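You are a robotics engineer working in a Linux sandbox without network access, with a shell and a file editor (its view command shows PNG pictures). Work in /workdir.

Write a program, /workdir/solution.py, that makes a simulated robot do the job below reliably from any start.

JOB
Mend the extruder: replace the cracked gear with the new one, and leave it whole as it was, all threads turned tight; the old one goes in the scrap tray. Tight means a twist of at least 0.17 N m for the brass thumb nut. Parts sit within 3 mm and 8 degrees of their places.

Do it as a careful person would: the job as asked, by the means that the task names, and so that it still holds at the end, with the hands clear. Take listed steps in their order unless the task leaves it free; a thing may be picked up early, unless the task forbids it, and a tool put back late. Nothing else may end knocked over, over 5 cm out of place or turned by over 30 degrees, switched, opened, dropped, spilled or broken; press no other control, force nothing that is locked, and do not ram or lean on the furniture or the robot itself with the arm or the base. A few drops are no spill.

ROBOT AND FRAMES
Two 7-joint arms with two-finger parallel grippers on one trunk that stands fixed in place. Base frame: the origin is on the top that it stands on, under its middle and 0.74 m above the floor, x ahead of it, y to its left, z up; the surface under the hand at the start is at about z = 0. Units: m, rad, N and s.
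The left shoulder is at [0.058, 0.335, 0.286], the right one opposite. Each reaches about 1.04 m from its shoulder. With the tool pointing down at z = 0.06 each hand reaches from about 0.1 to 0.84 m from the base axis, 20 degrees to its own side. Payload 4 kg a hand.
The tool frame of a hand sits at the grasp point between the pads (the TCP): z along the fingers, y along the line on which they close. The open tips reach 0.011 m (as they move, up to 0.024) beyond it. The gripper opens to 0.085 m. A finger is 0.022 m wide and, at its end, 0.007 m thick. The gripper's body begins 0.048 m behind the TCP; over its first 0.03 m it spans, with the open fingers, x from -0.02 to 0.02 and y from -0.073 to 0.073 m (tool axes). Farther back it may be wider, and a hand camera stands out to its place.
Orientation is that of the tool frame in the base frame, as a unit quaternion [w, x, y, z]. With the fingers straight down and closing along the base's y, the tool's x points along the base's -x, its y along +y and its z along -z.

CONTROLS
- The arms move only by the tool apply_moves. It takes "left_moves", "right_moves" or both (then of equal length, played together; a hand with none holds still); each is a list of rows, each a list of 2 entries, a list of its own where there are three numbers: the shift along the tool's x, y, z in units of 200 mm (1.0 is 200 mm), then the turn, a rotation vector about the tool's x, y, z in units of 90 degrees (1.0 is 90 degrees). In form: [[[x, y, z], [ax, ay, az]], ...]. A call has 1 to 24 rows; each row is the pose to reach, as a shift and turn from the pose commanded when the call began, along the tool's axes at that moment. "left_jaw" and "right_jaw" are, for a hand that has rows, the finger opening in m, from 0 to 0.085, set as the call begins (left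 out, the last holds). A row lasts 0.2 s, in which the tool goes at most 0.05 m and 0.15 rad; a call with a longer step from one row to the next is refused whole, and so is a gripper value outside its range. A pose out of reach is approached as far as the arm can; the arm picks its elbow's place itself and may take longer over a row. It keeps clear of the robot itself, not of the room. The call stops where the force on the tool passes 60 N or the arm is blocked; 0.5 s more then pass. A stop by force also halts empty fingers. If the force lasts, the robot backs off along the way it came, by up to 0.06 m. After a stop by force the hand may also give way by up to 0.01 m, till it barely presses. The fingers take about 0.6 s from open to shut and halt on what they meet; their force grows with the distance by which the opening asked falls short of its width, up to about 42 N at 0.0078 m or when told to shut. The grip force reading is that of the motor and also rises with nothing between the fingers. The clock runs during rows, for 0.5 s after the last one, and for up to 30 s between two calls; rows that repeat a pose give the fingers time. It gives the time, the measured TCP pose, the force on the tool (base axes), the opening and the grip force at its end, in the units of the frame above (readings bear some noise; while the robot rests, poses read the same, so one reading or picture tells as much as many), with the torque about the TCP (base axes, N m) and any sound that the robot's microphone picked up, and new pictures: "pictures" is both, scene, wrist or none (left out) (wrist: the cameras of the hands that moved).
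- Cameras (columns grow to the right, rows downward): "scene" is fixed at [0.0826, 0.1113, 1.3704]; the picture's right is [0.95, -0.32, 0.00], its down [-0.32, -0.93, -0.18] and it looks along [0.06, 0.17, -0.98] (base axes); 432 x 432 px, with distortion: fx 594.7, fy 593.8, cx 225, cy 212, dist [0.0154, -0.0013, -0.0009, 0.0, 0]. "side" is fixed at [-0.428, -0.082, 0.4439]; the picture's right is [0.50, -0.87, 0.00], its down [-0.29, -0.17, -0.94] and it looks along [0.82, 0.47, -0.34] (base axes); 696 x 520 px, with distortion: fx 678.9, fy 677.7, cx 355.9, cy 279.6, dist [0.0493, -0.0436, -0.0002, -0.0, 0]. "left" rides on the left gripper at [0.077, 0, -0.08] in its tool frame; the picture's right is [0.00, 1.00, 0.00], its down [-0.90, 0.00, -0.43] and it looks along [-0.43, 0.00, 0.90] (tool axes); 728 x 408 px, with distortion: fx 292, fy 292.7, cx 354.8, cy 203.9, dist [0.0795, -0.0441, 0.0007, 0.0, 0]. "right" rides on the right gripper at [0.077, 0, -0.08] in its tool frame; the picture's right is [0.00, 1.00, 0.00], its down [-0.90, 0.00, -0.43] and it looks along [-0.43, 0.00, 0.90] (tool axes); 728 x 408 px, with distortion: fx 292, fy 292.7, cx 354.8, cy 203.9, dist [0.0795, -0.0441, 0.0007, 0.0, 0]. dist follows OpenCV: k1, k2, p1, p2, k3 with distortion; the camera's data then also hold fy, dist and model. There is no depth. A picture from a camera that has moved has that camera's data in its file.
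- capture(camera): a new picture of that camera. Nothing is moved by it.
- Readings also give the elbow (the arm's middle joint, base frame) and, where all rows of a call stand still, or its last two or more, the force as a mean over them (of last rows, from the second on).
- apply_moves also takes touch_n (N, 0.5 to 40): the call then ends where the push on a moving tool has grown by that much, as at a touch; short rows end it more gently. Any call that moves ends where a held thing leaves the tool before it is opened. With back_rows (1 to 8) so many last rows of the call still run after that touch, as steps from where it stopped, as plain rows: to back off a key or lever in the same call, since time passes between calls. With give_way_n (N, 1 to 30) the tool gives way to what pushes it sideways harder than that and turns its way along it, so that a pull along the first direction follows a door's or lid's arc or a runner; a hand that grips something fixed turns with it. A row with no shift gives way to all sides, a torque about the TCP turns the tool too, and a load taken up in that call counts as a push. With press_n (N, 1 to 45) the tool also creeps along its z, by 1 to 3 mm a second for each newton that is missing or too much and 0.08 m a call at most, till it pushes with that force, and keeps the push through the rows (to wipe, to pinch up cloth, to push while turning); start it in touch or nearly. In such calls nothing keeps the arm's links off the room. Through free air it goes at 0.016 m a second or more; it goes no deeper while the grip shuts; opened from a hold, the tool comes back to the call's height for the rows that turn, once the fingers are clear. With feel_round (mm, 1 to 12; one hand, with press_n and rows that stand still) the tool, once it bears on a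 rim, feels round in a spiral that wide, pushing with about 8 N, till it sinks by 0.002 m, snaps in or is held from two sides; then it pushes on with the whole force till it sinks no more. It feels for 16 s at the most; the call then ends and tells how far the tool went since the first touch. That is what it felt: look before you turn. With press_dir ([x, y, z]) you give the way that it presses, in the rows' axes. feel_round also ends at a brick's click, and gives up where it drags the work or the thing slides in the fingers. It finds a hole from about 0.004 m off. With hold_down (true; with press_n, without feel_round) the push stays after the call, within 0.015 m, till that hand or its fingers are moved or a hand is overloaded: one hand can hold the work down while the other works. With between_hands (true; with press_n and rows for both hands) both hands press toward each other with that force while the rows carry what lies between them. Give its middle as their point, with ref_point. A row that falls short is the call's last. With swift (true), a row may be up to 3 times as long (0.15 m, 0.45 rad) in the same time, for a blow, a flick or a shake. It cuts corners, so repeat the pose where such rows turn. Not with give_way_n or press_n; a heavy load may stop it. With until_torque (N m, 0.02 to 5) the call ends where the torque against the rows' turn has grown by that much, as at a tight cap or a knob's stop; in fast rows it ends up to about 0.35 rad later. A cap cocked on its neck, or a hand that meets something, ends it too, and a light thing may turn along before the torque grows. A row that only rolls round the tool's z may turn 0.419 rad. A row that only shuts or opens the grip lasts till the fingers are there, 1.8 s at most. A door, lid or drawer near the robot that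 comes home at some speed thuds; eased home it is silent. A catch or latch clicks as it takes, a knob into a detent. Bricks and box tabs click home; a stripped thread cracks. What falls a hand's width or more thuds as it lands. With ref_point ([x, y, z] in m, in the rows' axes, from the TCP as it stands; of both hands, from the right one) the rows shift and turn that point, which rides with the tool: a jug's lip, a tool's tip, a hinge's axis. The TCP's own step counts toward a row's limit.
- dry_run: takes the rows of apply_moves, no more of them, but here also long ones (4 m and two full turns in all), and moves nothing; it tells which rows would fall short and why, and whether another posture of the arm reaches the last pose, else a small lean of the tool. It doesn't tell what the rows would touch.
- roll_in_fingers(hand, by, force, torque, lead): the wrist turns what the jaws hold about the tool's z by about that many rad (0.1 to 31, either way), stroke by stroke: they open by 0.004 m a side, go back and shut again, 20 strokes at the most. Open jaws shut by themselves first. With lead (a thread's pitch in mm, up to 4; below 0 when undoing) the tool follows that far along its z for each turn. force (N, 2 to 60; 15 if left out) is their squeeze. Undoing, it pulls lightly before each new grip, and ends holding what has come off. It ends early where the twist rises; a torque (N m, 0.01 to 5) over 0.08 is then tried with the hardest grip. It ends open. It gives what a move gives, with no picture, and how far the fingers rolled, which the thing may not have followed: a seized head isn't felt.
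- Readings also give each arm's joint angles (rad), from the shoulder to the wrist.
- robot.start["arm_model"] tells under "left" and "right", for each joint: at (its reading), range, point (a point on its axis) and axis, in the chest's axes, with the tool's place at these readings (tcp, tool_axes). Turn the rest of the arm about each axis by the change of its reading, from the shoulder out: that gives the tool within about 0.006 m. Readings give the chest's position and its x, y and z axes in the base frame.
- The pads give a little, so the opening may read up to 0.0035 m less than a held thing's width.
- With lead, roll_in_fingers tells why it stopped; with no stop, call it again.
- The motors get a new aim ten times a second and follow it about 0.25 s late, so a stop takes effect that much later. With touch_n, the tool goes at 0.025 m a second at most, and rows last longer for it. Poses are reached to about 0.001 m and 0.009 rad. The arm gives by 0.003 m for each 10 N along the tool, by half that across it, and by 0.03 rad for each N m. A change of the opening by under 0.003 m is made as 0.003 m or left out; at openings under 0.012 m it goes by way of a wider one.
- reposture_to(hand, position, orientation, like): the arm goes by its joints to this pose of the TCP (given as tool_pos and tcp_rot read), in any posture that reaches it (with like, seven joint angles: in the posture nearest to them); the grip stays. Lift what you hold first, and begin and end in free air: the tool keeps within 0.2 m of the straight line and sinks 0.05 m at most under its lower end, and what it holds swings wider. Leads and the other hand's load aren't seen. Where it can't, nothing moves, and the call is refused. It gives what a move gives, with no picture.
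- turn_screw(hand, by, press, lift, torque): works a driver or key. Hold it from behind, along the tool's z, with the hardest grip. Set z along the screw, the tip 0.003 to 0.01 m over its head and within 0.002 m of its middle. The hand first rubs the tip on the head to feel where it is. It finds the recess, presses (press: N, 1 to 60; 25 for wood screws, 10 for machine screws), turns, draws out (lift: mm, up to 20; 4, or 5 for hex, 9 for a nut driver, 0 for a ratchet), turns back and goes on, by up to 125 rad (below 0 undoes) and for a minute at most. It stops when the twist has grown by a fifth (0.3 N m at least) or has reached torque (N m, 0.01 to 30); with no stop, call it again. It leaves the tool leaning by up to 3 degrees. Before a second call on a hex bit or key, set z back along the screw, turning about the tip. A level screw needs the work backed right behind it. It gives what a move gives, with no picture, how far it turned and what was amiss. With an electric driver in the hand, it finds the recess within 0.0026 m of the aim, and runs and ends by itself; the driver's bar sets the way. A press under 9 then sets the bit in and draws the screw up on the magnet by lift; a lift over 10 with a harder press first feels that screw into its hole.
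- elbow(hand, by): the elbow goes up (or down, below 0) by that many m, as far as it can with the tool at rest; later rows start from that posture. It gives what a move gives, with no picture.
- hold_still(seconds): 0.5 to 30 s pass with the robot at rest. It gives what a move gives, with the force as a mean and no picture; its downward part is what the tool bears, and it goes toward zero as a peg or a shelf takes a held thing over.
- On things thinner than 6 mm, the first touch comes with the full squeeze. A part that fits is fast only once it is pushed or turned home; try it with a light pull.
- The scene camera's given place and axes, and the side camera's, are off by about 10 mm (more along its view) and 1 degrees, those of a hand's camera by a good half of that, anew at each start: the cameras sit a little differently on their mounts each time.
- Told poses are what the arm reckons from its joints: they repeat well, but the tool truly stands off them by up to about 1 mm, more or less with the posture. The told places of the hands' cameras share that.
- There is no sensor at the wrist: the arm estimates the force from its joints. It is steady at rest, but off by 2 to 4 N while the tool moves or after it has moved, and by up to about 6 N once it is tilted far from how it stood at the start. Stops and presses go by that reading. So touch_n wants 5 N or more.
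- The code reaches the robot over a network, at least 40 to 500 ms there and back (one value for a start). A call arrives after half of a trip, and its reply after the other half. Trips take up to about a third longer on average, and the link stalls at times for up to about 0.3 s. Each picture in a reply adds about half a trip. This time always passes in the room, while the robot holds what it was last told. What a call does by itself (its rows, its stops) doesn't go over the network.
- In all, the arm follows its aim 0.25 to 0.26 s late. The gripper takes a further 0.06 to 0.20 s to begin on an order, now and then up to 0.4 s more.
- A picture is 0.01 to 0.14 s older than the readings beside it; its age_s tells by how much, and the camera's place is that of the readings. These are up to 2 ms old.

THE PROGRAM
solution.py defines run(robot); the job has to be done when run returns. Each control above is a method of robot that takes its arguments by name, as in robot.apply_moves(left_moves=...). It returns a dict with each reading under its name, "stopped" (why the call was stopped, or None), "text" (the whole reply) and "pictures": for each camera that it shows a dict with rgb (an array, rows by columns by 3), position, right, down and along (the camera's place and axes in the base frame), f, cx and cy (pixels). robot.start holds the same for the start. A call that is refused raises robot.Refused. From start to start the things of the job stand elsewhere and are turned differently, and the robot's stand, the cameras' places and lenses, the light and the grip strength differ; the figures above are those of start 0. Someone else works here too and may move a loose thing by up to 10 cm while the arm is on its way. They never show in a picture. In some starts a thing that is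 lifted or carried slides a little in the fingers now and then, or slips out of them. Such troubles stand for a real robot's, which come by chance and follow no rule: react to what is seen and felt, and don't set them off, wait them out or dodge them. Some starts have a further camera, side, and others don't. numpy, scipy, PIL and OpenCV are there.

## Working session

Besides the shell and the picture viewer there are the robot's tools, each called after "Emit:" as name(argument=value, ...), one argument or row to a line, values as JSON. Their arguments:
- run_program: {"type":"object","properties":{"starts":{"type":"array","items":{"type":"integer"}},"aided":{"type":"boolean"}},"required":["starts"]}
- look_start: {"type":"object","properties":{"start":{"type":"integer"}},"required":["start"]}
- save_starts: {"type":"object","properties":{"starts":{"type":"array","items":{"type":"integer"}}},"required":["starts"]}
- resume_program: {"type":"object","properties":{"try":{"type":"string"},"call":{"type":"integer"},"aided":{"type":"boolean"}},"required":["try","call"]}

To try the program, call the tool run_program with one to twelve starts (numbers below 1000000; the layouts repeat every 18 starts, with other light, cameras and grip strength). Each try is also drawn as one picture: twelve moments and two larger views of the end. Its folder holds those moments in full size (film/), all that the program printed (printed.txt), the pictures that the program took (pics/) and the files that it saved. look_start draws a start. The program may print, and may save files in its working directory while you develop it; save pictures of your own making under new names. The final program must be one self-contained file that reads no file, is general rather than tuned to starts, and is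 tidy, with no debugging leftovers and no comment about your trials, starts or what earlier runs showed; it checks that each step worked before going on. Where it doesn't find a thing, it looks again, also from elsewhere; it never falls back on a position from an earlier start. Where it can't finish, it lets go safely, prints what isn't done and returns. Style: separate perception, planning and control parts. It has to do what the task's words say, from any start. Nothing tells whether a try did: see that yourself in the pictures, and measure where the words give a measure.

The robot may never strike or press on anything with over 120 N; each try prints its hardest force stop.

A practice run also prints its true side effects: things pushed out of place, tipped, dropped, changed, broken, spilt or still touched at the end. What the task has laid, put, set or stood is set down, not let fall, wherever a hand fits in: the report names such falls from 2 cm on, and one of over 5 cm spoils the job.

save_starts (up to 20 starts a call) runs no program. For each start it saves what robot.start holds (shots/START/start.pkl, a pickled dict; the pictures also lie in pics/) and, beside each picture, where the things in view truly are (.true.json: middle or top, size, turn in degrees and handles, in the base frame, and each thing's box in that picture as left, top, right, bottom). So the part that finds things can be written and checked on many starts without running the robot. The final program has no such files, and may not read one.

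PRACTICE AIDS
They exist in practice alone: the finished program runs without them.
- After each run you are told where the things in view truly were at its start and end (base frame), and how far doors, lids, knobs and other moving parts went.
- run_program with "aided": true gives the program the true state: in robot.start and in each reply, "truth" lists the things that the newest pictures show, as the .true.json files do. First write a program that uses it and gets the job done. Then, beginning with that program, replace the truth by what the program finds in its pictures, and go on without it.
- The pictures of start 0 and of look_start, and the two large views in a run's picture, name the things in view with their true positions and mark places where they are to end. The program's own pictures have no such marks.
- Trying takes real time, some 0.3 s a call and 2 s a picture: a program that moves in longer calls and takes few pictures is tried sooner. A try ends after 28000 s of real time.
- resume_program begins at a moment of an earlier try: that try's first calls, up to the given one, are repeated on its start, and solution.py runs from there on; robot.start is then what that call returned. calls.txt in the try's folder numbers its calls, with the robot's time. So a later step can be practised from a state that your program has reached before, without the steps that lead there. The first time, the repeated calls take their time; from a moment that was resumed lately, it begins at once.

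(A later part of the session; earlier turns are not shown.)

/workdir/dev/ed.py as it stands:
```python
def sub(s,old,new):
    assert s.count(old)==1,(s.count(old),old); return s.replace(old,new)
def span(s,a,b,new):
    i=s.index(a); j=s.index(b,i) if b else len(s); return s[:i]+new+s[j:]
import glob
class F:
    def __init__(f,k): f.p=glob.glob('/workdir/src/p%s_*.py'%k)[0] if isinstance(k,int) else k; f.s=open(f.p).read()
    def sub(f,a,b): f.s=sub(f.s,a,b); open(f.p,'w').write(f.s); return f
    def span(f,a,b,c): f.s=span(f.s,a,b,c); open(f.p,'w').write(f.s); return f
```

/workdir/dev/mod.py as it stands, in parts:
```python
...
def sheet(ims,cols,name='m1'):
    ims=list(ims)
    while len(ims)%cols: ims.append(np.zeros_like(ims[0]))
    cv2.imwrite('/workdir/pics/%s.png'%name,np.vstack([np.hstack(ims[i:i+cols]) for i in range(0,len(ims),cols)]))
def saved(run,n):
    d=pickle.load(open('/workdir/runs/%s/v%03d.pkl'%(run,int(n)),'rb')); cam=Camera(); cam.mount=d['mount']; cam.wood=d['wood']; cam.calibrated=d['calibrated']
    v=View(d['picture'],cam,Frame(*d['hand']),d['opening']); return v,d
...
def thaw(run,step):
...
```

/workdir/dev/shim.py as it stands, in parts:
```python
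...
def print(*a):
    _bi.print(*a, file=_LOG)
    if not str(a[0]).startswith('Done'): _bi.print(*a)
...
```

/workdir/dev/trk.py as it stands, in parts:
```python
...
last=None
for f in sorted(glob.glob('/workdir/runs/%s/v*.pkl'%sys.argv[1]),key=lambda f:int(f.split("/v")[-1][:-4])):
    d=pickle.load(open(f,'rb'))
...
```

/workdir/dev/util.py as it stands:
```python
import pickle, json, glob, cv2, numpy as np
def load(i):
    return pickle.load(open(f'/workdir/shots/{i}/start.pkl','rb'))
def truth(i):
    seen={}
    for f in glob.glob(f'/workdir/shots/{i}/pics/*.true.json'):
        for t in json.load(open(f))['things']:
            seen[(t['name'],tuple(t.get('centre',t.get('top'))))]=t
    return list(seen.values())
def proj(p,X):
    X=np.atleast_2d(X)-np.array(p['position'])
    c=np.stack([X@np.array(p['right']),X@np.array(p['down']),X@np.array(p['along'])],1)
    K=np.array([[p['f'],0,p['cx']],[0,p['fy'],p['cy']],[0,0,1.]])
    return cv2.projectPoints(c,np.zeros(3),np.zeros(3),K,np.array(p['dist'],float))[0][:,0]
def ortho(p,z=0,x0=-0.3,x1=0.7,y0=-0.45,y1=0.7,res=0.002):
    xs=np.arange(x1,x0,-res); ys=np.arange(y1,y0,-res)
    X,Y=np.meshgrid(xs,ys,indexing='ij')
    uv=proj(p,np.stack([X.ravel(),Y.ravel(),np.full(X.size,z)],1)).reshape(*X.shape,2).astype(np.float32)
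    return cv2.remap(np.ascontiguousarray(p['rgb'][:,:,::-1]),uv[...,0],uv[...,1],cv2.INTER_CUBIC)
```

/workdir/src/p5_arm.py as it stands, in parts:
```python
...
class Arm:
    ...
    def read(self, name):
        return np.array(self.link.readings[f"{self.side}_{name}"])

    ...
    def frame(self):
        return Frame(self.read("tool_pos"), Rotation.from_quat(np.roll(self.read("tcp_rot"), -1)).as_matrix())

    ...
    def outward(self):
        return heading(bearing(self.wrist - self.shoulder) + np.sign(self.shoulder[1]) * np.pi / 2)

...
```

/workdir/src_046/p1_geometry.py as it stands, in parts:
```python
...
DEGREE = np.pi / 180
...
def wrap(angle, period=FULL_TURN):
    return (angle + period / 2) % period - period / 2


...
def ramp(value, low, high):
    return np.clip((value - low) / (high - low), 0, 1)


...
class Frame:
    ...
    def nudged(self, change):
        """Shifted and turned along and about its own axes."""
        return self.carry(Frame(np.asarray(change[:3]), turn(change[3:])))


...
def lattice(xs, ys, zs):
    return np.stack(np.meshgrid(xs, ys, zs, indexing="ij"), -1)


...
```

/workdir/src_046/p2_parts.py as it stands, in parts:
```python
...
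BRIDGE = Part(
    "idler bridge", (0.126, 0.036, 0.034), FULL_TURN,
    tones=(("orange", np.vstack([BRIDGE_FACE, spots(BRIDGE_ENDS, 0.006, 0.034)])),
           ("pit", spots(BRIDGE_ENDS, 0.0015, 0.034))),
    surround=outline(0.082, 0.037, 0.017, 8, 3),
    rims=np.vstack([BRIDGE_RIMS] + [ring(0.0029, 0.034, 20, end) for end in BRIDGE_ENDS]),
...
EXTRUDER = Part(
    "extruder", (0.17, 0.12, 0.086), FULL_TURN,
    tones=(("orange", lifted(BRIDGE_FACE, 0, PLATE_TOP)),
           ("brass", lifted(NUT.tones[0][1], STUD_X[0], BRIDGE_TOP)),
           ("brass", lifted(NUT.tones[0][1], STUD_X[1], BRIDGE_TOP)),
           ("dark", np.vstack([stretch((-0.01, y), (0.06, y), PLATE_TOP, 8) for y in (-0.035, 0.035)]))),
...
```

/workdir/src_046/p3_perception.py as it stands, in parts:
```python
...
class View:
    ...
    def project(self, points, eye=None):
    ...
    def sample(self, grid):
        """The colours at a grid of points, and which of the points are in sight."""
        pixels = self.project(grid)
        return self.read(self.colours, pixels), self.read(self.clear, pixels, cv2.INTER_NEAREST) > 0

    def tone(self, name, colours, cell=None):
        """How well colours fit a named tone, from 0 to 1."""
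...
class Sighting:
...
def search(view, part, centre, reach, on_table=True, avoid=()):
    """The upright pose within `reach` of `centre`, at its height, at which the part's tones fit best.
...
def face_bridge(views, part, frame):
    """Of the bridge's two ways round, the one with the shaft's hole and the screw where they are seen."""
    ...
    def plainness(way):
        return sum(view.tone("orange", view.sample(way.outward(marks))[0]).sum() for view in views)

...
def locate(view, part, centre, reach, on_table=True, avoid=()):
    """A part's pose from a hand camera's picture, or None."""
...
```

```bash
cd /workdir; sed -n 1,133p src/p3_perception.py; sed -n 414,464p src/p3_perception.py; cat dev/mod.py; cd dev; ls ../runs/052_start346/*.pkl | tr '\n' ' '; cat see.py
```

```text
# =============================================================================
# Perception
# =============================================================================

WOOD_TINT = np.array([0.09, -0.19])
"""By how much the table's top differs from grey, in log(red/green) and log(blue/green)."""


def disc(span):
    return cv2.getStructuringElement(cv2.MORPH_ELLIPSE, (span, span))


class Camera:
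    """What has been learnt about one camera: how it sits on its mount and how it shows the table."""

    def __init__(self):
        self.mount = np.zeros(6)
        self.wood = None
        self.calibrated = False

    def learn_colours(self, view):
        """The table's colour is the commonest one that has a grey to go with it."""
        colours, seen = view.sample(lattice(np.arange(-0.1, 0.6, 0.004), np.arange(-0.5, 0.6, 0.004), 0)[:, :, 0])
        colours = colours[seen & (colours[..., 2] > 4.2) & (colours[..., 2] < 5.53)]
        bins = np.arange(-0.6, 0.6, 0.01)
        counts = ndimage.gaussian_filter(np.histogram2d(colours[:, 0], colours[:, 1], (bins, bins))[0], 2)
        greys = ndimage.shift(ndimage.gaussian_filter(counts, 2), WOOD_TINT / 0.01, order=1)
        likely = np.exp(-0.5 * ((bins[:-1] - WOOD_TINT[1]) / 0.15) ** 2)
        score = counts * np.sqrt(greys + 0.002 * counts.max()) * likely
        tint = bins[list(np.unravel_index(score.argmax(), score.shape))] + 0.005
        alike = colours[np.abs(colours[:, :2] - tint).max(1) < 0.05]
        self.wood = np.median(alike, 0) if len(alike) else np.r_[WOOD_TINT, 5.0]


class View:
    """One picture. `hand` and `opening` tell where the fingers hide it, if it is a hand camera's."""

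    def __init__(self, picture, camera, hand=None, opening=0.0):
        self.camera = camera
        self.hand = hand
        axes = np.array([picture["right"], picture["down"], picture["along"]], float).T
        self.told = Frame(np.array(picture["position"], float), Rotation.from_matrix(axes).as_matrix())
        self.focus = np.array([picture["f"], picture.get("fy", picture["f"])])
        self.middle = np.array([picture["cx"], picture["cy"]])
        self.distortion = np.array(picture.get("dist", np.zeros(5)), float)
        self.rgb = cv2.GaussianBlur(np.asarray(picture["rgb"], np.float32), (0, 0), 0.6)
        light = np.log(self.rgb + 8)
        self.colours = np.dstack([light[..., 0] - light[..., 1], light[..., 2] - light[..., 1], light[..., 1]])
        self.clear = np.ones(self.rgb.shape[:2], np.uint8)
        if hand is not None:
            self.hide_fingers(opening)

    @property
    def eye(self):
        return self.told.nudged(self.camera.mount)

    def hide_fingers(self, opening):
        tip = fingertip(opening)
        inner, outer = opening / 2 - 0.0015, opening / 2 + 0.009
        sections = [(tip + 0.001, 0.012, inner, outer), (tip - 0.04, 0.012, inner, outer + 0.006),
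                    (tip - 0.045, 0.015, inner, outer + 0.02), (-0.055, 0.02, inner, 0.075)]
        for side, k in itertools.product((-1, 1), range(len(sections) - 1)):
            corners = [(x, side * y, z) for z, half, near, far in sections[k:k + 2]
                       for x in (-half, half) for y in (near, far)]
            self.paint(self.clear, self.hand.outward(corners), 0)

    def paint(self, mask, corners, value):
        if (self.eye.inward(corners)[:, 2] > 0.01).all():
            pixels = np.clip(self.project(corners), -3000, 3000)
            cv2.fillConvexPoly(mask, cv2.convexHull(np.round(pixels).astype(np.int32)), value)

    def project(self, points, eye=None):
        local = (eye or self.eye).inward(points)
        flat = local[..., :2] / np.maximum(local[..., 2:], 1e-4)
        x, y = flat[..., 0], flat[..., 1]
        k1, k2, p1, p2, k3 = self.distortion
        square = np.minimum(x * x + y * y, 2.0)
        gain = 1 + square * (k1 + square * (k2 + square * k3))
        bent = np.stack([x * gain + 2 * p1 * x * y + p2 * (square + 2 * x * x),
                         y * gain + p1 * (square + 2 * y * y) + 2 * p2 * x * y], -1)
        return np.clip(bent * self.focus + self.middle, -1e4, 1e4)

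    def pixel_size(self, point):
        return max(self.eye.inward(point)[2], 0.05) / self.focus[0]

    @staticmethod
    def read(image, pixels, mode=cv2.INTER_LINEAR):
        return cv2.remap(image, pixels.astype(np.float32), None, mode)

    def sample(self, grid):
        """The colours at a grid of points, and which of the points are in sight."""
        pixels = self.project(grid)
        return self.read(self.colours, pixels), self.read(self.clear, pixels, cv2.INTER_NEAREST) > 0

    def tone(self, name, colours, cell=None):
        """How well colours fit a named tone, from 0 to 1."""
        if name.startswith("not "):
            return 1 - self.tone(name[4:], colours, cell)
        red, blue, light = np.moveaxis(colours - self.camera.wood.astype(np.float32), -1, 0)
        warmth = 1 + 2.04 * red - 4.3 * blue
        hue = 0.9 * red + 0.43 * blue
        redness = hue + 0.025 * (warmth - 1)
        glare = min(0.24, 5.56 - float(self.camera.wood[2]))

        def pit():
            return ramp(cv2.morphologyEx(light, cv2.MORPH_BLACKHAT, disc(2 * int(0.0055 / cell) + 1)), 0.08, 0.45)

        def ridge():
            bluish = light + 2 * blue
            return ramp(cv2.morphologyEx(bluish, cv2.MORPH_TOPHAT, disc(2 * int(0.004 / cell) + 1)), 0.03, 0.2)

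        return {
            "pit": pit,
            "ridge": ridge,
            "toothed": lambda: ramp(cv2.GaussianBlur(pit(), (0, 0), 0.002 / cell), 0.05, 0.3),
            "wood": lambda: (ramp(warmth, 0.3, 0.55) * ramp(warmth, 3.0, 2.2) * ramp(np.abs(hue), 0.11, 0.07)
                             * ramp(light, -1.4, -1.0)),
            "orange": lambda: ramp(redness, 0.04, 0.11) * ramp(warmth, 0.7, 1.3),
            "deep orange": lambda: ramp(redness, 0.09, 0.15) * ramp(warmth, 0.6, 1.2),
            "brass": lambda: np.maximum(ramp(redness, -0.01, -0.07) * ramp(warmth, 0.7, 1.3),
                                        0.8 * ramp(light, glare - 0.08, glare)),
            "grey": lambda: ramp(warmth, 0.8, 0.45) * ramp(light, -1.0, -0.6),
            "tan": lambda: ramp(warmth, 0.5, 0.9) * ramp(hue, 0.2, 0.1),
            "slate": lambda: ramp(warmth, 0.6, 0.25) * ramp(light, 0.35, 0.1) * ramp(light, -2.0, -1.6),
            "dark": lambda: ramp(light, -0.15, -0.45),
        }[name]()


UNSEEN = 0.35
"""How well a point that is out of sight counts as fitting any tone."""


@dataclass


class Calibration:
    """Finds how a hand's camera sits on its mount from views of one part that stands on the table."""

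    def __init__(self, camera, part):
        self.camera, self.part = camera, part
        self.views, self.edges = [], {}
        self.frame = None

    def add(self, view, sighting):
        """Takes in a view, with the part's pose as it alone shows it, if it does."""
        self.views.append(view)
        if sighting:
            frame = sighting.frame
            self.frame = self.frame or frame.grounded()
            turned = frame.yaw - self.frame.yaw
            surplus = turned - wrap(turned, min(self.part.period, np.pi) or 1e-9)
            self.edges[view] = find_edges(view, self.part.rims, frame.nudged([0, 0, 0, 0, 0, -surplus]), view.eye, 2)
            self.adjust((30, 3, 1))

    def adjust(self, outliers):
        start = self.frame

        def unpack(values):
            return start.nudged(np.bincount([0, 1, 5], values[:3], 6) * 2 * ON_A_LEVEL), values[3:] * MOUNT_PLAY

        def misses(values):
            frame, mount = unpack(values)
            return np.concatenate([edge_misses(view, self.part, frame, view.told.nudged(mount), edges)
                                   for view, edges in self.edges.items()])

        values = np.r_[0, 0, 0, self.camera.mount / MOUNT_PLAY]
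        for outlier in outliers:
            values = settle(misses, values, 2.5, outlier)
        self.frame, self.camera.mount = unpack(values)

    def finish(self):
        """Fits all views together, and returns whether they agree; if not, what was learnt is dropped."""
        if self.frame is not None:
            for span in (4, 3, 2, 2):
                self.frame = face_bridge(self.views, self.part, self.frame)
                self.edges = {view: find_edges(view, self.part.rims, self.frame, view.eye, span) for view in self.views}
                self.adjust([span / 3])
        agreeing = [share_on_edges(view, self.part, self.frame, edges, 1.2) > 0.4 for view, edges in self.edges.items()]
        self.camera.calibrated = sum(agreeing) >= max(3, len(self.views) - 2)
        if not self.camera.calibrated:
            self.camera.mount = np.zeros(6)
        return self.camera.calibrated


import glob,sys,types,pickle,json,time
sys.path.insert(0,'/workdir/dev')
from util import load,truth
src=''.join(open(f).read() for f in sorted(glob.glob('/workdir/%s/p*.py'%__import__('os').environ.get('SRC','src'))))
import os
open('/tmp/sol_dev%d'%os.getpid(),'w').write(src); os.replace('/tmp/sol_dev%d'%os.getpid(),'/tmp/sol_dev.py')
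sys.path.insert(0,'/tmp'); sys.dont_write_bytecode=True
from sol_dev import *
import sol_dev
STARTS=[0,1,2,3,4,5,6,7,8,9,10,11,12,13,14,16,17]
def tr(i):
    T={}
    for t in truth(i):
        if t['name']=='tray': T.setdefault('scrap tray',dict(centre=t['top'],yaw=t['yaw']))
        else: T[t['name']]=t
    return T
CAM_IN_TOOL=Frame(np.array([0.077,0,-0.08]),np.array([[0,1,0],[-0.903,0,-0.429],[-0.429,0,0.903]]).T)
def hand_of(pic):
    axes=Rotation.from_matrix(np.array([pic['right'],pic['down'],pic['along']],float).T).as_matrix()
    return Frame(np.array(pic['position']),axes).carry(CAM_IN_TOOL.relate(Frame.upright([0,0,0])))
def draw(view,items,scale=2,crop=None):
    im=cv2.resize(np.clip(view.rgb,0,255).astype(np.uint8)[:,:,::-1],None,fx=scale,fy=scale,interpolation=cv2.INTER_CUBIC)
    m=cv2.resize(view.clear,None,fx=scale,fy=scale,interpolation=cv2.INTER_NEAREST)
    cs,_=cv2.findContours(1-m,cv2.RETR_LIST,cv2.CHAIN_APPROX_SIMPLE); cv2.drawContours(im,cs,-1,(0,255,0),1)
    for part,frame in items:
        for u in view.project(frame.outward(part.rims[:,:3])):
            cv2.circle(im,tuple(np.round((u+.5)*scale-.5).astype(int).tolist()),1,(255,0,0),-1)
    if crop: im=im[int(crop[1]*scale):int(crop[3]*scale),int(crop[0]*scale):int(crop[2]*scale)]
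    return im
def sheet(ims,cols,name='m1'):
    ims=list(ims)
    while len(ims)%cols: ims.append(np.zeros_like(ims[0]))
    cv2.imwrite('/workdir/pics/%s.png'%name,np.vstack([np.hstack(ims[i:i+cols]) for i in range(0,len(ims),cols)]))
def saved(run,n):
    d=pickle.load(open('/workdir/runs/%s/v%03d.pkl'%(run,int(n)),'rb')); cam=Camera(); cam.mount=d['mount']; cam.wood=d['wood']; cam.calibrated=d['calibrated']
    v=View(d['picture'],cam,Frame(*d['hand']),d['opening']); return v,d
import gzip
np.set_printoptions(precision=4,suppress=True,linewidth=200)
def thaw(run,step):
    parts={p.name:p for p in (NUT,GEAR,NEW_GEAR,OLD_GEAR,BRIDGE,EXTRUDER,TRAY,LEAFLET)}; made={}
    def go(f):
        if f[0]=='part': return parts[f[1]]
        if f[0]=='ref': return made[f[1]]
        if f[0]=='obj':
            cls=getattr(sol_dev,f[1]); o=made[f[2]]=cls() if cls is Space else object.__new__(cls)
            for k,v in f[3].items(): o.__dict__[k]=go(v)
            return o
        if f[0]=='list': return [go(v) for v in f[1]]
        if f[0]=='dict': return {k:go(v) for k,v in f[1].items()}
        return f[1]
    return go(pickle.load(gzip.open('/workdir/runs/%s/state%d.gz'%(run,step))))
def wire(view,part,frame,size=200):
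    c=view.project(frame.outward(part.middle)); h=int(part.radius*1.7/view.pixel_size(frame.origin))+4; k=size/(2*h)
    M=np.float32([[k,0,size/2-k*c[0]],[0,k,size/2-k*c[1]]]); im=cv2.warpAffine(np.clip(view.rgb,0,255).astype(np.uint8)[:,:,::-1],M,(size,size),flags=cv2.INTER_CUBIC)
    hh=frame.inward(view.eye.origin)[2]
    for s in part.solids:
        for pts,col in ((s.corners,(255,0,0)),(s.mouths[int(hh>s.top)].reshape(-1,3),(0,0,255))):
            for u in view.project(frame.outward(pts)): cv2.circle(im,tuple(np.round((u-c)*k+size/2).astype(int).tolist()),1,col,-1)
    return im
../runs/052_start346/space.pkl ../runs/052_start346/v009.pkl ../runs/052_start346/v013.pkl ../runs/052_start346/v016.pkl ../runs/052_start346/v019.pkl ../runs/052_start346/v022.pkl ../runs/052_start346/v026.pkl ../runs/052_start346/v030.pkl ../runs/052_start346/v062.pkl ../runs/052_start346/v072.pkl ../runs/052_start346/v114.pkl ../runs/052_start346/v124.pkl ../runs/052_start346/v130.pkl ../runs/052_start346/v138.pkl ../runs/052_start346/v141.pkl ../runs/052_start346/v149.pkl ../runs/052_start346/v157.pkl ../runs/052_start346/v163.pkl # see.py RUN N [N...] : crops of saved wrist views
import sys,pickle,cv2,numpy as np
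run=sys.argv[1]; ims=[]
full='full' in sys.argv
for n in [a for a in sys.argv[2:] if a!='full']:
    d=pickle.load(open('/workdir/runs/%s/v%03d.pkl'%(run,int(n)),'rb')); im=np.asarray(d['picture']['rgb'])[:,:,::-1]
    im=im.copy() if full else cv2.resize(im[170:330,275:435],None,fx=3,fy=3,interpolation=cv2.INTER_CUBIC)
    cv2.putText(im,n,(5,20),0,.7,(0,0,255),2); ims.append(im)
cols=2 if full else 3
while len(ims)%cols: ims.append(np.zeros_like(ims[0]))
cv2.imwrite('/workdir/pics/m1.png',np.vstack([np.hstack(ims[i:i+cols]) for i in range(0,len(ims),cols)]))
```

```bash
cd /workdir/dev; python see.py 052_start346 9 13 16 19 22 26 full
```

```text
(no output)
```

View /workdir/pics/m1.png

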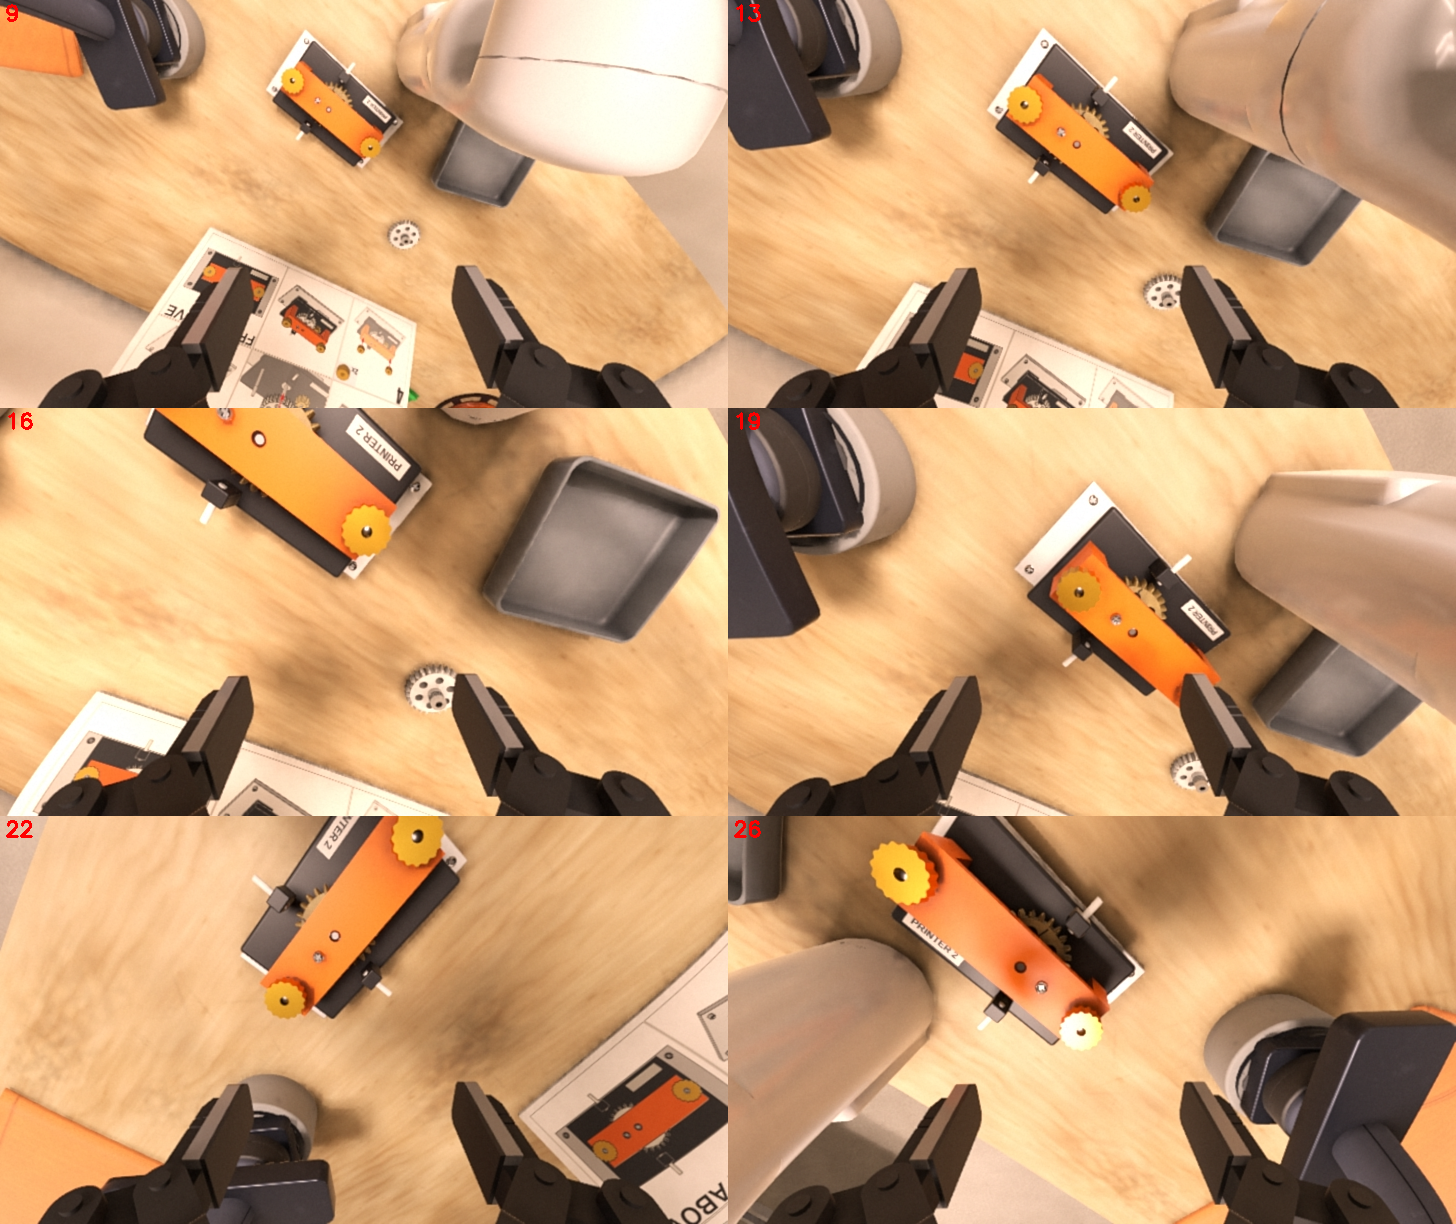

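```bash
cd /workdir/runs; for pat in "search extruder reach 0.1 " "search idler bridge reach 0.02 " "search idler bridge reach 0.003 " "search thumb nut reach 0.02 " "search thumb nut reach 0.003 " "search new gear reach 0.003 " "search cracked gear reach 0.003 " "search gear reach 0.04 "; do echo "$pat"; for d in 03[3-9]_* 04[157]_* 052_*; do [ -f $d/log.txt ] && grep -m1 "$pat" $d/log.txt | sed "s/.*score \([0-9.]*\).*/\1 $d/"; done | sort -n | awk 'NR<=6{printf "%s %s; ",$1,$2} END{print " n="NR}' | sed 's/_start/_/g'; done; du -sh /workdir/runs; df -h /workdir | tail -1
```

```text
search extruder reach 0.1 
0.14 052_337; 0.17 052_346; 0.24 052_341; 0.41 038_309; 0.50 033_2; 0.56 034_110;  n=74
search idler bridge reach 0.02 
0.48 052_346; 0.57 038_311; 0.60 052_343; 0.66 052_341; 0.79 041_322; 0.86 038_305;  n=66
search idler bridge reach 0.003 
0.12 045_335; 0.41 038_305; 0.43 041_315; 0.45 045_333; 0.51 041_323; 0.52 041_318;  n=55
search thumb nut reach 0.02 
0.75 038_302; 0.76 034_118; 0.77 037_229; 0.77 038_301; 0.78 034_101; 0.78 038_306;  n=71
search thumb nut reach 0.003 
0.00 038_300; 0.00 052_347; 0.12 034_101; 0.12 034_110; 0.12 034_113; 0.12 034_115;  n=60
search new gear reach 0.003 
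0.04 034_118; 0.04 052_341; 0.06 034_101; 0.75 045_331; 0.77 038_313; 0.78 045_334;  n=58
search cracked gear reach 0.003 
0.41 052_346; 0.63 038_306; 0.65 045_333; 0.65 052_337; 0.66 041_315; 0.67 052_340;  n=71
search gear reach 0.04 
0.87 045_326; 0.88 033_25; 0.88 038_313; 0.88 045_331; 0.88 052_344; 0.89 033_2;  n=70
15G	/workdir/runs
/dev/vda        252G   17G   65G  21% /
```

```bash
cd /workdir/dev; cat > t50.py <<'EOF'
# first wrist views of runs, side by side with tone maps
from mod import *
ims=[]
for run in sys.argv[1:]:
    ns=sorted(int(f[-7:-4]) for f in glob.glob('/workdir/runs/%s/v*.pkl'%run))
    R=thaw(run,1); fr=R.extruder.frame
    for n in ns[:2]:
        v,d=saved(run,n); v.camera.mount=R.worker.camera.mount
        g=fr.outward(lattice(np.arange(-.12,.12,.0008),np.arange(-.09,.09,.0008),.075)[:,:,0]).transpose(1,0,2)
        c,seen=v.sample(g); im=np.clip(v.read(v.rgb,v.project(g)),0,255).astype(np.uint8)[:,:,::-1].copy()
        cv2.putText(im,'%s %d'%(run[-3:],n),(5,15),0,.5,(0,0,255),1); print(run,n,v.camera.wood)
        t=lambda k:v.tone(k,c)
        ims+= [im,(255*np.dstack([t('dark'),t('brass'),t('orange')])).astype(np.uint8),(255*np.dstack([t('wood'),t('wood'),np.maximum(t('wood'),t('deep orange'))])).astype(np.uint8)]
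sheet(ims,6)
EOF
python t50.py 052_start337 052_start346 052_start341 038_start309
```

```text
052_start337 10 [ 0.1639 -0.2651  5.3393]
052_start337 13 [ 0.1639 -0.2651  5.3393]
052_start346 9 [ 0.2622 -0.3689  5.2506]
052_start346 13 [ 0.2622 -0.3689  5.2506]
052_start341 9 [ 0.13   -0.272   5.3135]
052_start341 13 [ 0.13   -0.272   5.3135]
038_start309 9 [ 0.1734 -0.2743  5.2419]
038_start309 13 [ 0.1734 -0.2743  5.2419]
```

View /workdir/pics/m1.png

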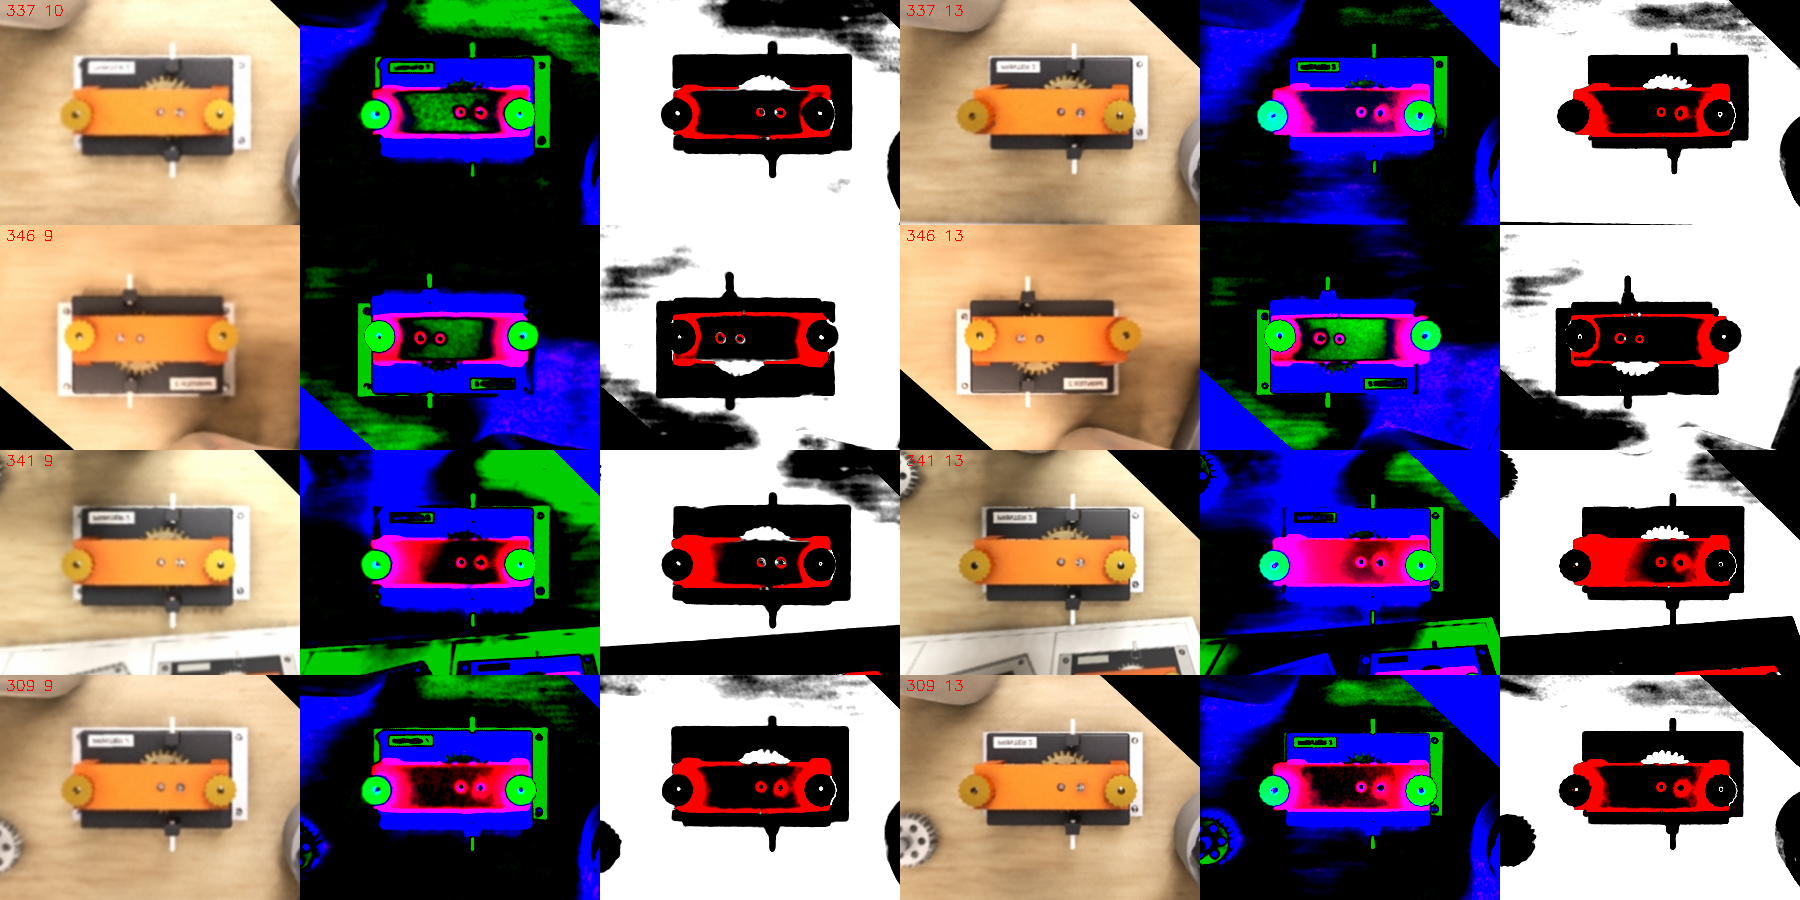

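```bash
cd /workdir/dev; cat > t51.py <<'EOF'
# colour samples of bridge / nut / wood from survey views of all runs
from mod import *
out=[]
for p in sorted(glob.glob('/workdir/runs/0[3-5]*/state1.gz')):
    run=p.split('/')[-2]
    try: R=thaw(run,1)
    except Exception as e: continue
    fr=R.extruder.frame
    first=int([l for l in open('/workdir/runs/%s/log.txt'%run) if 'step 1 begins' in l][0].split()[-1])
    ns=[n for n in sorted(int(f[-7:-4]) for f in glob.glob('/workdir/runs/%s/v???.pkl'%run)) if n<=first]
    for n in ns:
        v,d=saved(run,n); v.camera.mount=R.worker.camera.mount
        S={}
        for k,pts in (('bridge',EXTRUDER.tones[0][1]),('nut',np.vstack([EXTRUDER.tones[1][1],EXTRUDER.tones[2][1]])),('wood',EXTRUDER.surround)):
            c,seen=v.sample(fr.outward(pts[None,:,:3])); S[k]=c[seen]
        out.append((run,n,v.camera.wood,np.percentile(v.rgb[...,0],99.5),S))
pickle.dump(out,open('/tmp/cols.pkl','wb')); print(len(out),len({o[0] for o in out}))
EOF
python t51.py; cat > t52.py <<'EOF'
import pickle,numpy as np,cv2
out=pickle.load(open('/tmp/cols.pkl','rb'))
W=600; ims=[np.full((W,W,3),255,np.uint8) for _ in range(3)]
col=dict(bridge=(0,0,255),nut=(0,160,0),wood=(255,0,0))
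def put(im,x,y,xr,yr,c):
    u=((x-xr[0])/(xr[1]-xr[0])*W).astype(int); v=(W-(y-yr[0])/(yr[1]-yr[0])*W).astype(int); ok=(u>=0)&(u<W)&(v>=0)&(v<W); im[v[ok],u[ok]]=c
R=[((160,260),(-.4,.6)),((0,6),(-.4,.6)),((-1,.5),(0,6))]
for run,n,wood,top,S in out:
    for k,c in S.items():
        red,blue,light=(c-wood).T; warm=1+2.04*red-4.3*blue; hue=.9*red+.43*blue; rn=hue+.025*(warm-1); r=np.exp(c[:,0]+c[:,2])-8
        put(ims[0],r,rn,*R[0],col[k]); hi=r>243
        put(ims[1],warm[hi],rn[hi],*R[1],col[k]); put(ims[2],light[hi],warm[hi],*R[2],col[k])
for im,(xr,yr),t in zip(ims,R,('R vs redness','warmth vs redness (R>243)','light vs warmth (R>243)')):
    cv2.putText(im,t,(100,15),0,.5,(0,0,0),1)
    for k in range(11):
        cv2.putText(im,'%.3g'%(xr[0]+k*(xr[1]-xr[0])/10),(k*60,W-3),0,.35,(0,0,0),1); cv2.putText(im,'%.2f'%(yr[0]+k*(yr[1]-yr[0])/10),(2,W-k*60),0,.35,(0,0,0),1)
cv2.imwrite('/workdir/pics/m1.png',np.hstack(ims))
EOF
python t52.py
```

```text
602 83
```

View /workdir/pics/m1.png

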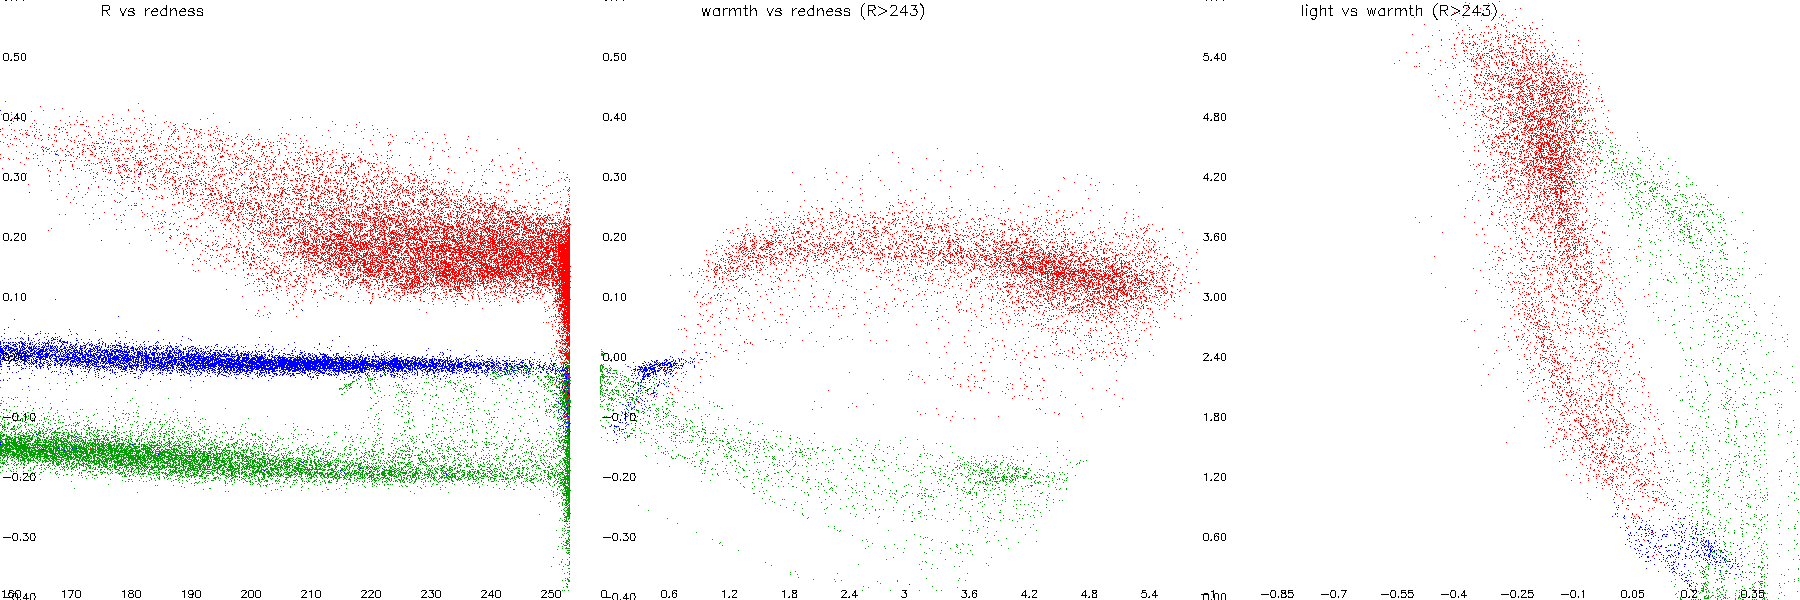

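```bash
cd /workdir/dev; cp -r ../src ../src_052; python - <<'EOF'
from ed import F
F(3).sub('''        glare = min(0.24, 5.56 - float(self.camera.wood[2]))
''','''        clipped = ramp(np.exp(colours[..., 0] + colours[..., 2]), 254, 260) * ramp(warmth, 0.9, 1.6)
        glare = min(0.24, 5.56 - float(self.camera.wood[2]))
''').sub('''"""How well colours fit a named tone, from 0 to 1."""''','''"""How well colours fit a named tone, from 0 to 1. Where red is clipped, a thing may be redder than it looks."""''').sub(
'ramp(redness, 0.04, 0.11)','ramp(redness + 0.2 * clipped, 0.04, 0.11)').sub(
'ramp(redness, 0.09, 0.15)','ramp(redness + 0.23 * clipped, 0.09, 0.15)').sub(
'ramp(redness, -0.01, -0.07)','ramp(redness + 0.07 * clipped, -0.01, -0.07)').span('''    def plainness(way):''','''def find_edges''','''    def contrast(view, way):
        colours, seen = view.sample(way.outward(np.vstack([marks + [0, y, 0] for y in (0, -0.008, 0.008)])))
        return np.linalg.norm(colours[1:] - colours[0], axis=2).min(0)[seen.all(0)]

    def markedness(way):
        return np.concatenate([[0.1], *(contrast(view, way) for view in views)]).mean()

    return max([frame, frame.nudged([0, 0, 0, 0, 0, np.pi])], key=markedness)


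''')
EOF
cat > t53.py <<'EOF'
# face_bridge + extruder/bridge search on saved views
from mod import *
res=[];sc=[];bad=[]
for p in sorted(glob.glob('/workdir/runs/0[3-5]*/state1.gz')):
    run=p.split('/')[-2]
    R=thaw(run,1); fr=R.extruder.frame
    log=open('/workdir/runs/%s/log.txt'%run).read().split('\n')
    first=int([l for l in log if 'step 1 begins' in l][0].split()[-1])
    ns=[n for n in sorted(int(f[-7:-4]) for f in glob.glob('/workdir/runs/%s/v???.pkl'%run)) if n<=first][:7]
    vs=[saved(run,n) for n in ns]
    ts=[t for t in vs[0][1]['truth'] or [] if t['name']=='idler bridge']
    if not ts: continue
    ty=ts[0]['yaw']*DEGREE
    ok=lambda f: abs(wrap(f.yaw-ty))<1
    s=search(vs[0][0],EXTRUDER,fr.origin,0.1); l=locate(vs[0][0],EXTRUDER,fr.origin,0.1)
    for v,d in vs: v.camera.mount=R.worker.camera.mount
    each=[ok(face_bridge([v],EXTRUDER,fr)) for v,d in vs]; tot=ok(face_bridge([v for v,d in vs],EXTRUDER,fr))
    bs=[]
    for k,line in enumerate(log):
        if 'capture' in line and k+2<len(log) and ('search idler bridge reach 0.02 ' in log[k+1] or 'search idler bridge reach 0.035' in log[k+1]):
            v,d=saved(run,line.split()[0][1:]); t=[t for t in d['truth'] or [] if t['name']=='idler bridge']
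            if not t or abs(t[0]['centre'][2]-.017)>.001 or t[0].get('tilt'): continue
            c=np.array(t[0]['centre'])*[1,1,0]; f=locate(v,BRIDGE,c,0.035)
            bs.append((round(search(v,BRIDGE,c,.035).score,2),bool(f and abs(wrap(f.frame.yaw-t[0]['yaw']*DEGREE))<.1)))
    res.append((run,round(s.score,2),bool(l and ok(l.frame)),int(sum(each)),len(each),bool(tot),bs))
print(len(res),'first ok',sum(r[2] for r in res),'each',sum(r[3] for r in res),sum(r[4] for r in res),'total',sum(r[5] for r in res))
print(sorted((r[1],r[0]) for r in res)[:6]); B=[(*b,r[0]) for r in res for b in r[6]]; print(len(B),sorted(B)[:6],[b for b in B if not b[1]])
EOF
SRC=src_052 python t53.py; python t53.py
```

```text
83 first ok 78 each 568 581 total 82
[(0.14, '052_start337'), (0.15, '045_start335'), (0.18, '052_start346'), (0.25, '052_start341'), (0.4, '038_start309'), (0.43, '043_start1007')]
174 [(0.21, False, '045_start331'), (0.49, False, '052_start346'), (0.51, True, '038_start305'), (0.52, False, '052_start347'), (0.55, True, '038_start311'), (0.57, True, '038_start311')] [(0.21, False, '045_start331'), (0.49, False, '052_start346'), (0.52, False, '052_start347')]
83 first ok 83 each 581 581 total 83
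[(0.15, '045_start335'), (0.43, '043_start1007'), (0.47, '033_start2'), (0.49, '030_start43'), (0.58, '034_start110'), (0.58, '034_start115')]
174 [(0.51, True, '038_start305'), (0.69, True, '045_start331'), (0.72, True, '052_start347'), (0.72, True, '052_start347'), (0.74, True, '034_start101'), (0.78, True, '034_start101')] []
```

```bash
cd /workdir/dev; python t50.py 045_start335 043_start1007 033_start2 038_start305; grep -n "reach 0.003\|sits_at\|VERDICT\|calibrate\|search extruder\|locate extr" ../runs/045_start335/log.txt | grep -v "^.*#" | cut -c1-150
```

```text
045_start335 6 [ 0.1069 -0.231   5.103 ]
045_start335 11 [ 0.1069 -0.231   5.103 ]
043_start1007 8 [ 0.0537 -0.1708  5.2359]
043_start1007 12 [ 0.0537 -0.1708  5.2359]
033_start2 9 [ 0.1195 -0.2468  5.2858]
033_start2 13 [ 0.1195 -0.2468  5.2858]
038_start305 10 [ 0.1351 -0.1974  5.1857]
038_start305 14 [ 0.1351 -0.1974  5.1857]
5:   search extruder reach 0.7 score 0.07 [0.0987 0.1847 0.    ] ERR [-2.3 -7.3  0. ] yaw 167.2 (true tilt 0)
8:   search extruder reach 0.25 score 0.09 [ 0.226  -0.0081  0.    ] 
13:   search extruder reach 0.25 score 0.19 [0.0939 0.1968 0.    ] 
16:   search extruder reach 0.06 score 0.93 [0.0967 0.1878 0.    ] 
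17:   locate extruder 0.74 [ 0.0975  0.1873 -0.002 ] ERR [-3.8 -4.9 -2. ] yaw -0.4 (true tilt 0)
23:   search extruder reach 0.1 score 0.94 [0.0965 0.1873 0.    ] 
24:   locate extruder 0.71 [ 0.0975  0.1877 -0.0014] ERR [-3.8 -4.5 -1.4] yaw -0.3 (true tilt 0)
26:   search extruder reach 0.06 score 0.07 [0.0985 0.1846 0.    ] ERR [-2.5 -7.4  0. ] yaw 167.2 (true tilt 0)
27:   search extruder reach 0.06 score 0.46 [0.0933 0.194  0.    ] ERR [-7.7  2.   0. ] yaw -0.3 (true tilt 0)
28:   search extruder reach 0.06 score 0.46 [0.0933 0.194  0.    ] ERR [-7.7  2.   0. ] yaw -0.3 (true tilt 0)
35:   search extruder reach 0.035 score 0.48 [0.0961 0.1937 0.    ] 
36:   locate extruder 0.67 [0.0951 0.1951 0.0001] ERR [-6.5  2.5  0.1] yaw -0.7 (true tilt 0)
39:   search extruder reach 0.035 score 0.39 [0.0977 0.1919 0.    ] 
40:   locate extruder 0.55 [ 0.1003  0.191  -0.0002] ERR [-1.4 -1.  -0.2] yaw -0.5 (true tilt 0)
43:   search extruder reach 0.035 score 0.50 [0.0991 0.1929 0.    ] 
44:   locate extruder 0.65 [0.1013 0.1927 0.0011] ERR [-0.5  0.6  1.1] yaw 0.1 (true tilt 0)
48:   search extruder reach 0.035 score 0.64 [0.0992 0.1908 0.    ] 
49:   locate extruder 0.69 [0.0995 0.1923 0.0005] ERR [-1.7 -0.1  0.5] yaw -0.0 (true tilt 0)
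52:   search extruder reach 0.035 score 0.16 [0.0992 0.1928 0.    ] 
53:   locate extruder 0.78 [ 0.1003  0.1931 -0.0005] ERR [-1.   0.7 -0.5] yaw 0.1 (true tilt 0)
56:   search extruder reach 0.035 score 0.33 [0.1008 0.1924 0.    ] 
57:   locate extruder 0.67 [0.0974 0.1918 0.001 ] ERR [-2.4  0.5  1. ] yaw -0.1 (true tilt 0)
58:   calibrate True 7 [-2.  -4.1 -4.4  0.6 12.6 -1. ] [0.0998 0.1926 0.    ] -138.10737583033355 ERR [-1.2  0.6 -0. ] yaw -0.1 (true tilt 0) [0.74 0.
59:   search extruder reach 0.06 score 0.07 [0.1029 0.179  0.    ] ERR [  1.9 -13.    0. ] yaw 167.2 (true tilt 0)
60:   search extruder reach 0.06 score 0.47 [0.0977 0.1884 0.    ] ERR [-3.3 -3.6  0. ] yaw -0.3 (true tilt 0)
61:   search extruder reach 0.06 score 0.48 [0.0977 0.1884 0.    ] ERR [-3.3 -3.6  0. ] yaw -0.3 (true tilt 0)
154:   search thumb nut reach 0.003 score 0.12 [0.1423 0.2297 0.076 ] 
155:   sits_at thumb nut 0.00 moved [0. 0. 0.] in hand [107.6 178.    2.1] ERR [-0.6 -0.1 -0. ] yaw 0.0 (true tilt 0)
156:   search thumb nut reach 0.003 score 0.12 [0.1423 0.2299 0.076 ] 
157:   sits_at thumb nut 0.00 moved [0. 0. 0.] in hand [-181.2  -71.3  -10. ] ERR [-0.6 -0.1 -0. ] yaw 0.0 (true tilt 0)
158:   search thumb nut reach 0.003 score 0.12 [0.1424 0.2298 0.076 ] 
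159:   sits_at thumb nut 0.00 moved [0. 0. 0.] in hand [-100.5 -176.9    4.3] ERR [-0.6 -0.1 -0. ] yaw 0.0 (true tilt 0)
172:   search thumb nut reach 0.003 score 1.00 [0.1415 0.2299 0.076 ] 
173:   sits_at thumb nut 0.70 moved [-0.2 -0.1  0. ] in hand [61.3  0.9 82.3] ERR [-0.8 -0.1 -0. ] yaw 0.0 (true tilt 0)
174:   search thumb nut reach 0.003 score 1.00 [0.1412 0.2294 0.076 ] 
175:   sits_at thumb nut 0.64 moved [-0.2 -0.   0. ] in hand [55.8 -4.5 83.4] ERR [-0.7 -0.1 -0. ] yaw 0.0 (true tilt 0)
176:   search thumb nut reach 0.003 score 0.89 [0.1412 0.2304 0.076 ] 
177:   sits_at thumb nut 0.61 moved [-0.2  0.4  0. ] in hand [ 9.4  0.1 81.9] ERR [-0.7  0.4 -0. ] yaw 0.0 (true tilt 0)
178:VERDICT recovered thumb nut from 79 on seat 0.11/t97/z0
261:   search idler bridge reach 0.003 score 0.12 [0.0998 0.1926 0.038 ] 
262:   sits_at idler bridge 0.00 moved [0. 0. 0.] in hand [-131.4   -1.7   91. ] ERR [-138.2   54.6   38. ] yaw 49.9 (true tilt 0)
263:   search idler bridge reach 0.003 score 0.06 [0.1011 0.1952 0.038 ] 
264:   sits_at idler bridge 0.22 moved [-0.6 -0.   0. ] in hand [  16.5 -145.    93.1] ERR [-138.9   54.5   38. ] yaw 50.1 (true tilt 0)
265:   search idler bridge reach 0.003 score 0.17 [0.1024 0.1912 0.038 ] 
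266:   sits_at idler bridge 0.00 moved [0. 0. 0.] in hand [161.7   2.1  91.2] ERR [-138.2   54.6   38. ] yaw 49.9 (true tilt 0)
268:VERDICT recovered idler bridge from 175  1.07/t0/z0
274:   search cracked gear reach 0.003 score 1.00 [0.0927 0.1871 0.039 ] 
323:   calibrate True 7 [ -1.5 -10.4  -0.5   4.5  -3.    6. ] [0.4118 0.2193 0.    ] 45.54866814017709 ERR [-0.2  0.3 -0. ] yaw 0.5 (true tilt 0) [0.8
371:   search new gear reach 0.003 score 0.83 [0.093  0.1878 0.039 ] 
372:   sits_at new gear 0.66 moved [-0.4  0.3  0. ] in hand [-1.  -0.2 70.9] ERR [-0.6  0.5  0. ] yaw -0.6 (true tilt 0)
396:   search idler bridge reach 0.003 score 0.49 [0.1024 0.1912 0.038 ] 
397:   sits_at idler bridge 0.69 moved [ 0.5 -0.6  0. ] in hand [ 0.6 -1.  73.8] ERR [-0.7 -0.  -0. ] yaw 0.1 (true tilt 0)
419:   search thumb nut reach 0.003 score 1.00 [0.0581 0.1555 0.076 ] 
420:   sits_at thumb nut 0.75 moved [0.1 0.3 0. ] in hand [ 0.7 -1.1 58.7] ERR [-0.9  0.5 -0. ] yaw -0.0 (true tilt 0)
510:   search thumb nut reach 0.003 score 0.83 [0.1411 0.2304 0.076 ] 
511:   sits_at thumb nut 0.59 moved [-0.2  0.5  0. ] in hand [-1.7 -1.3 58. ] ERR [-0.8  0.4 -0. ] yaw 0.0 (true tilt 0)
```

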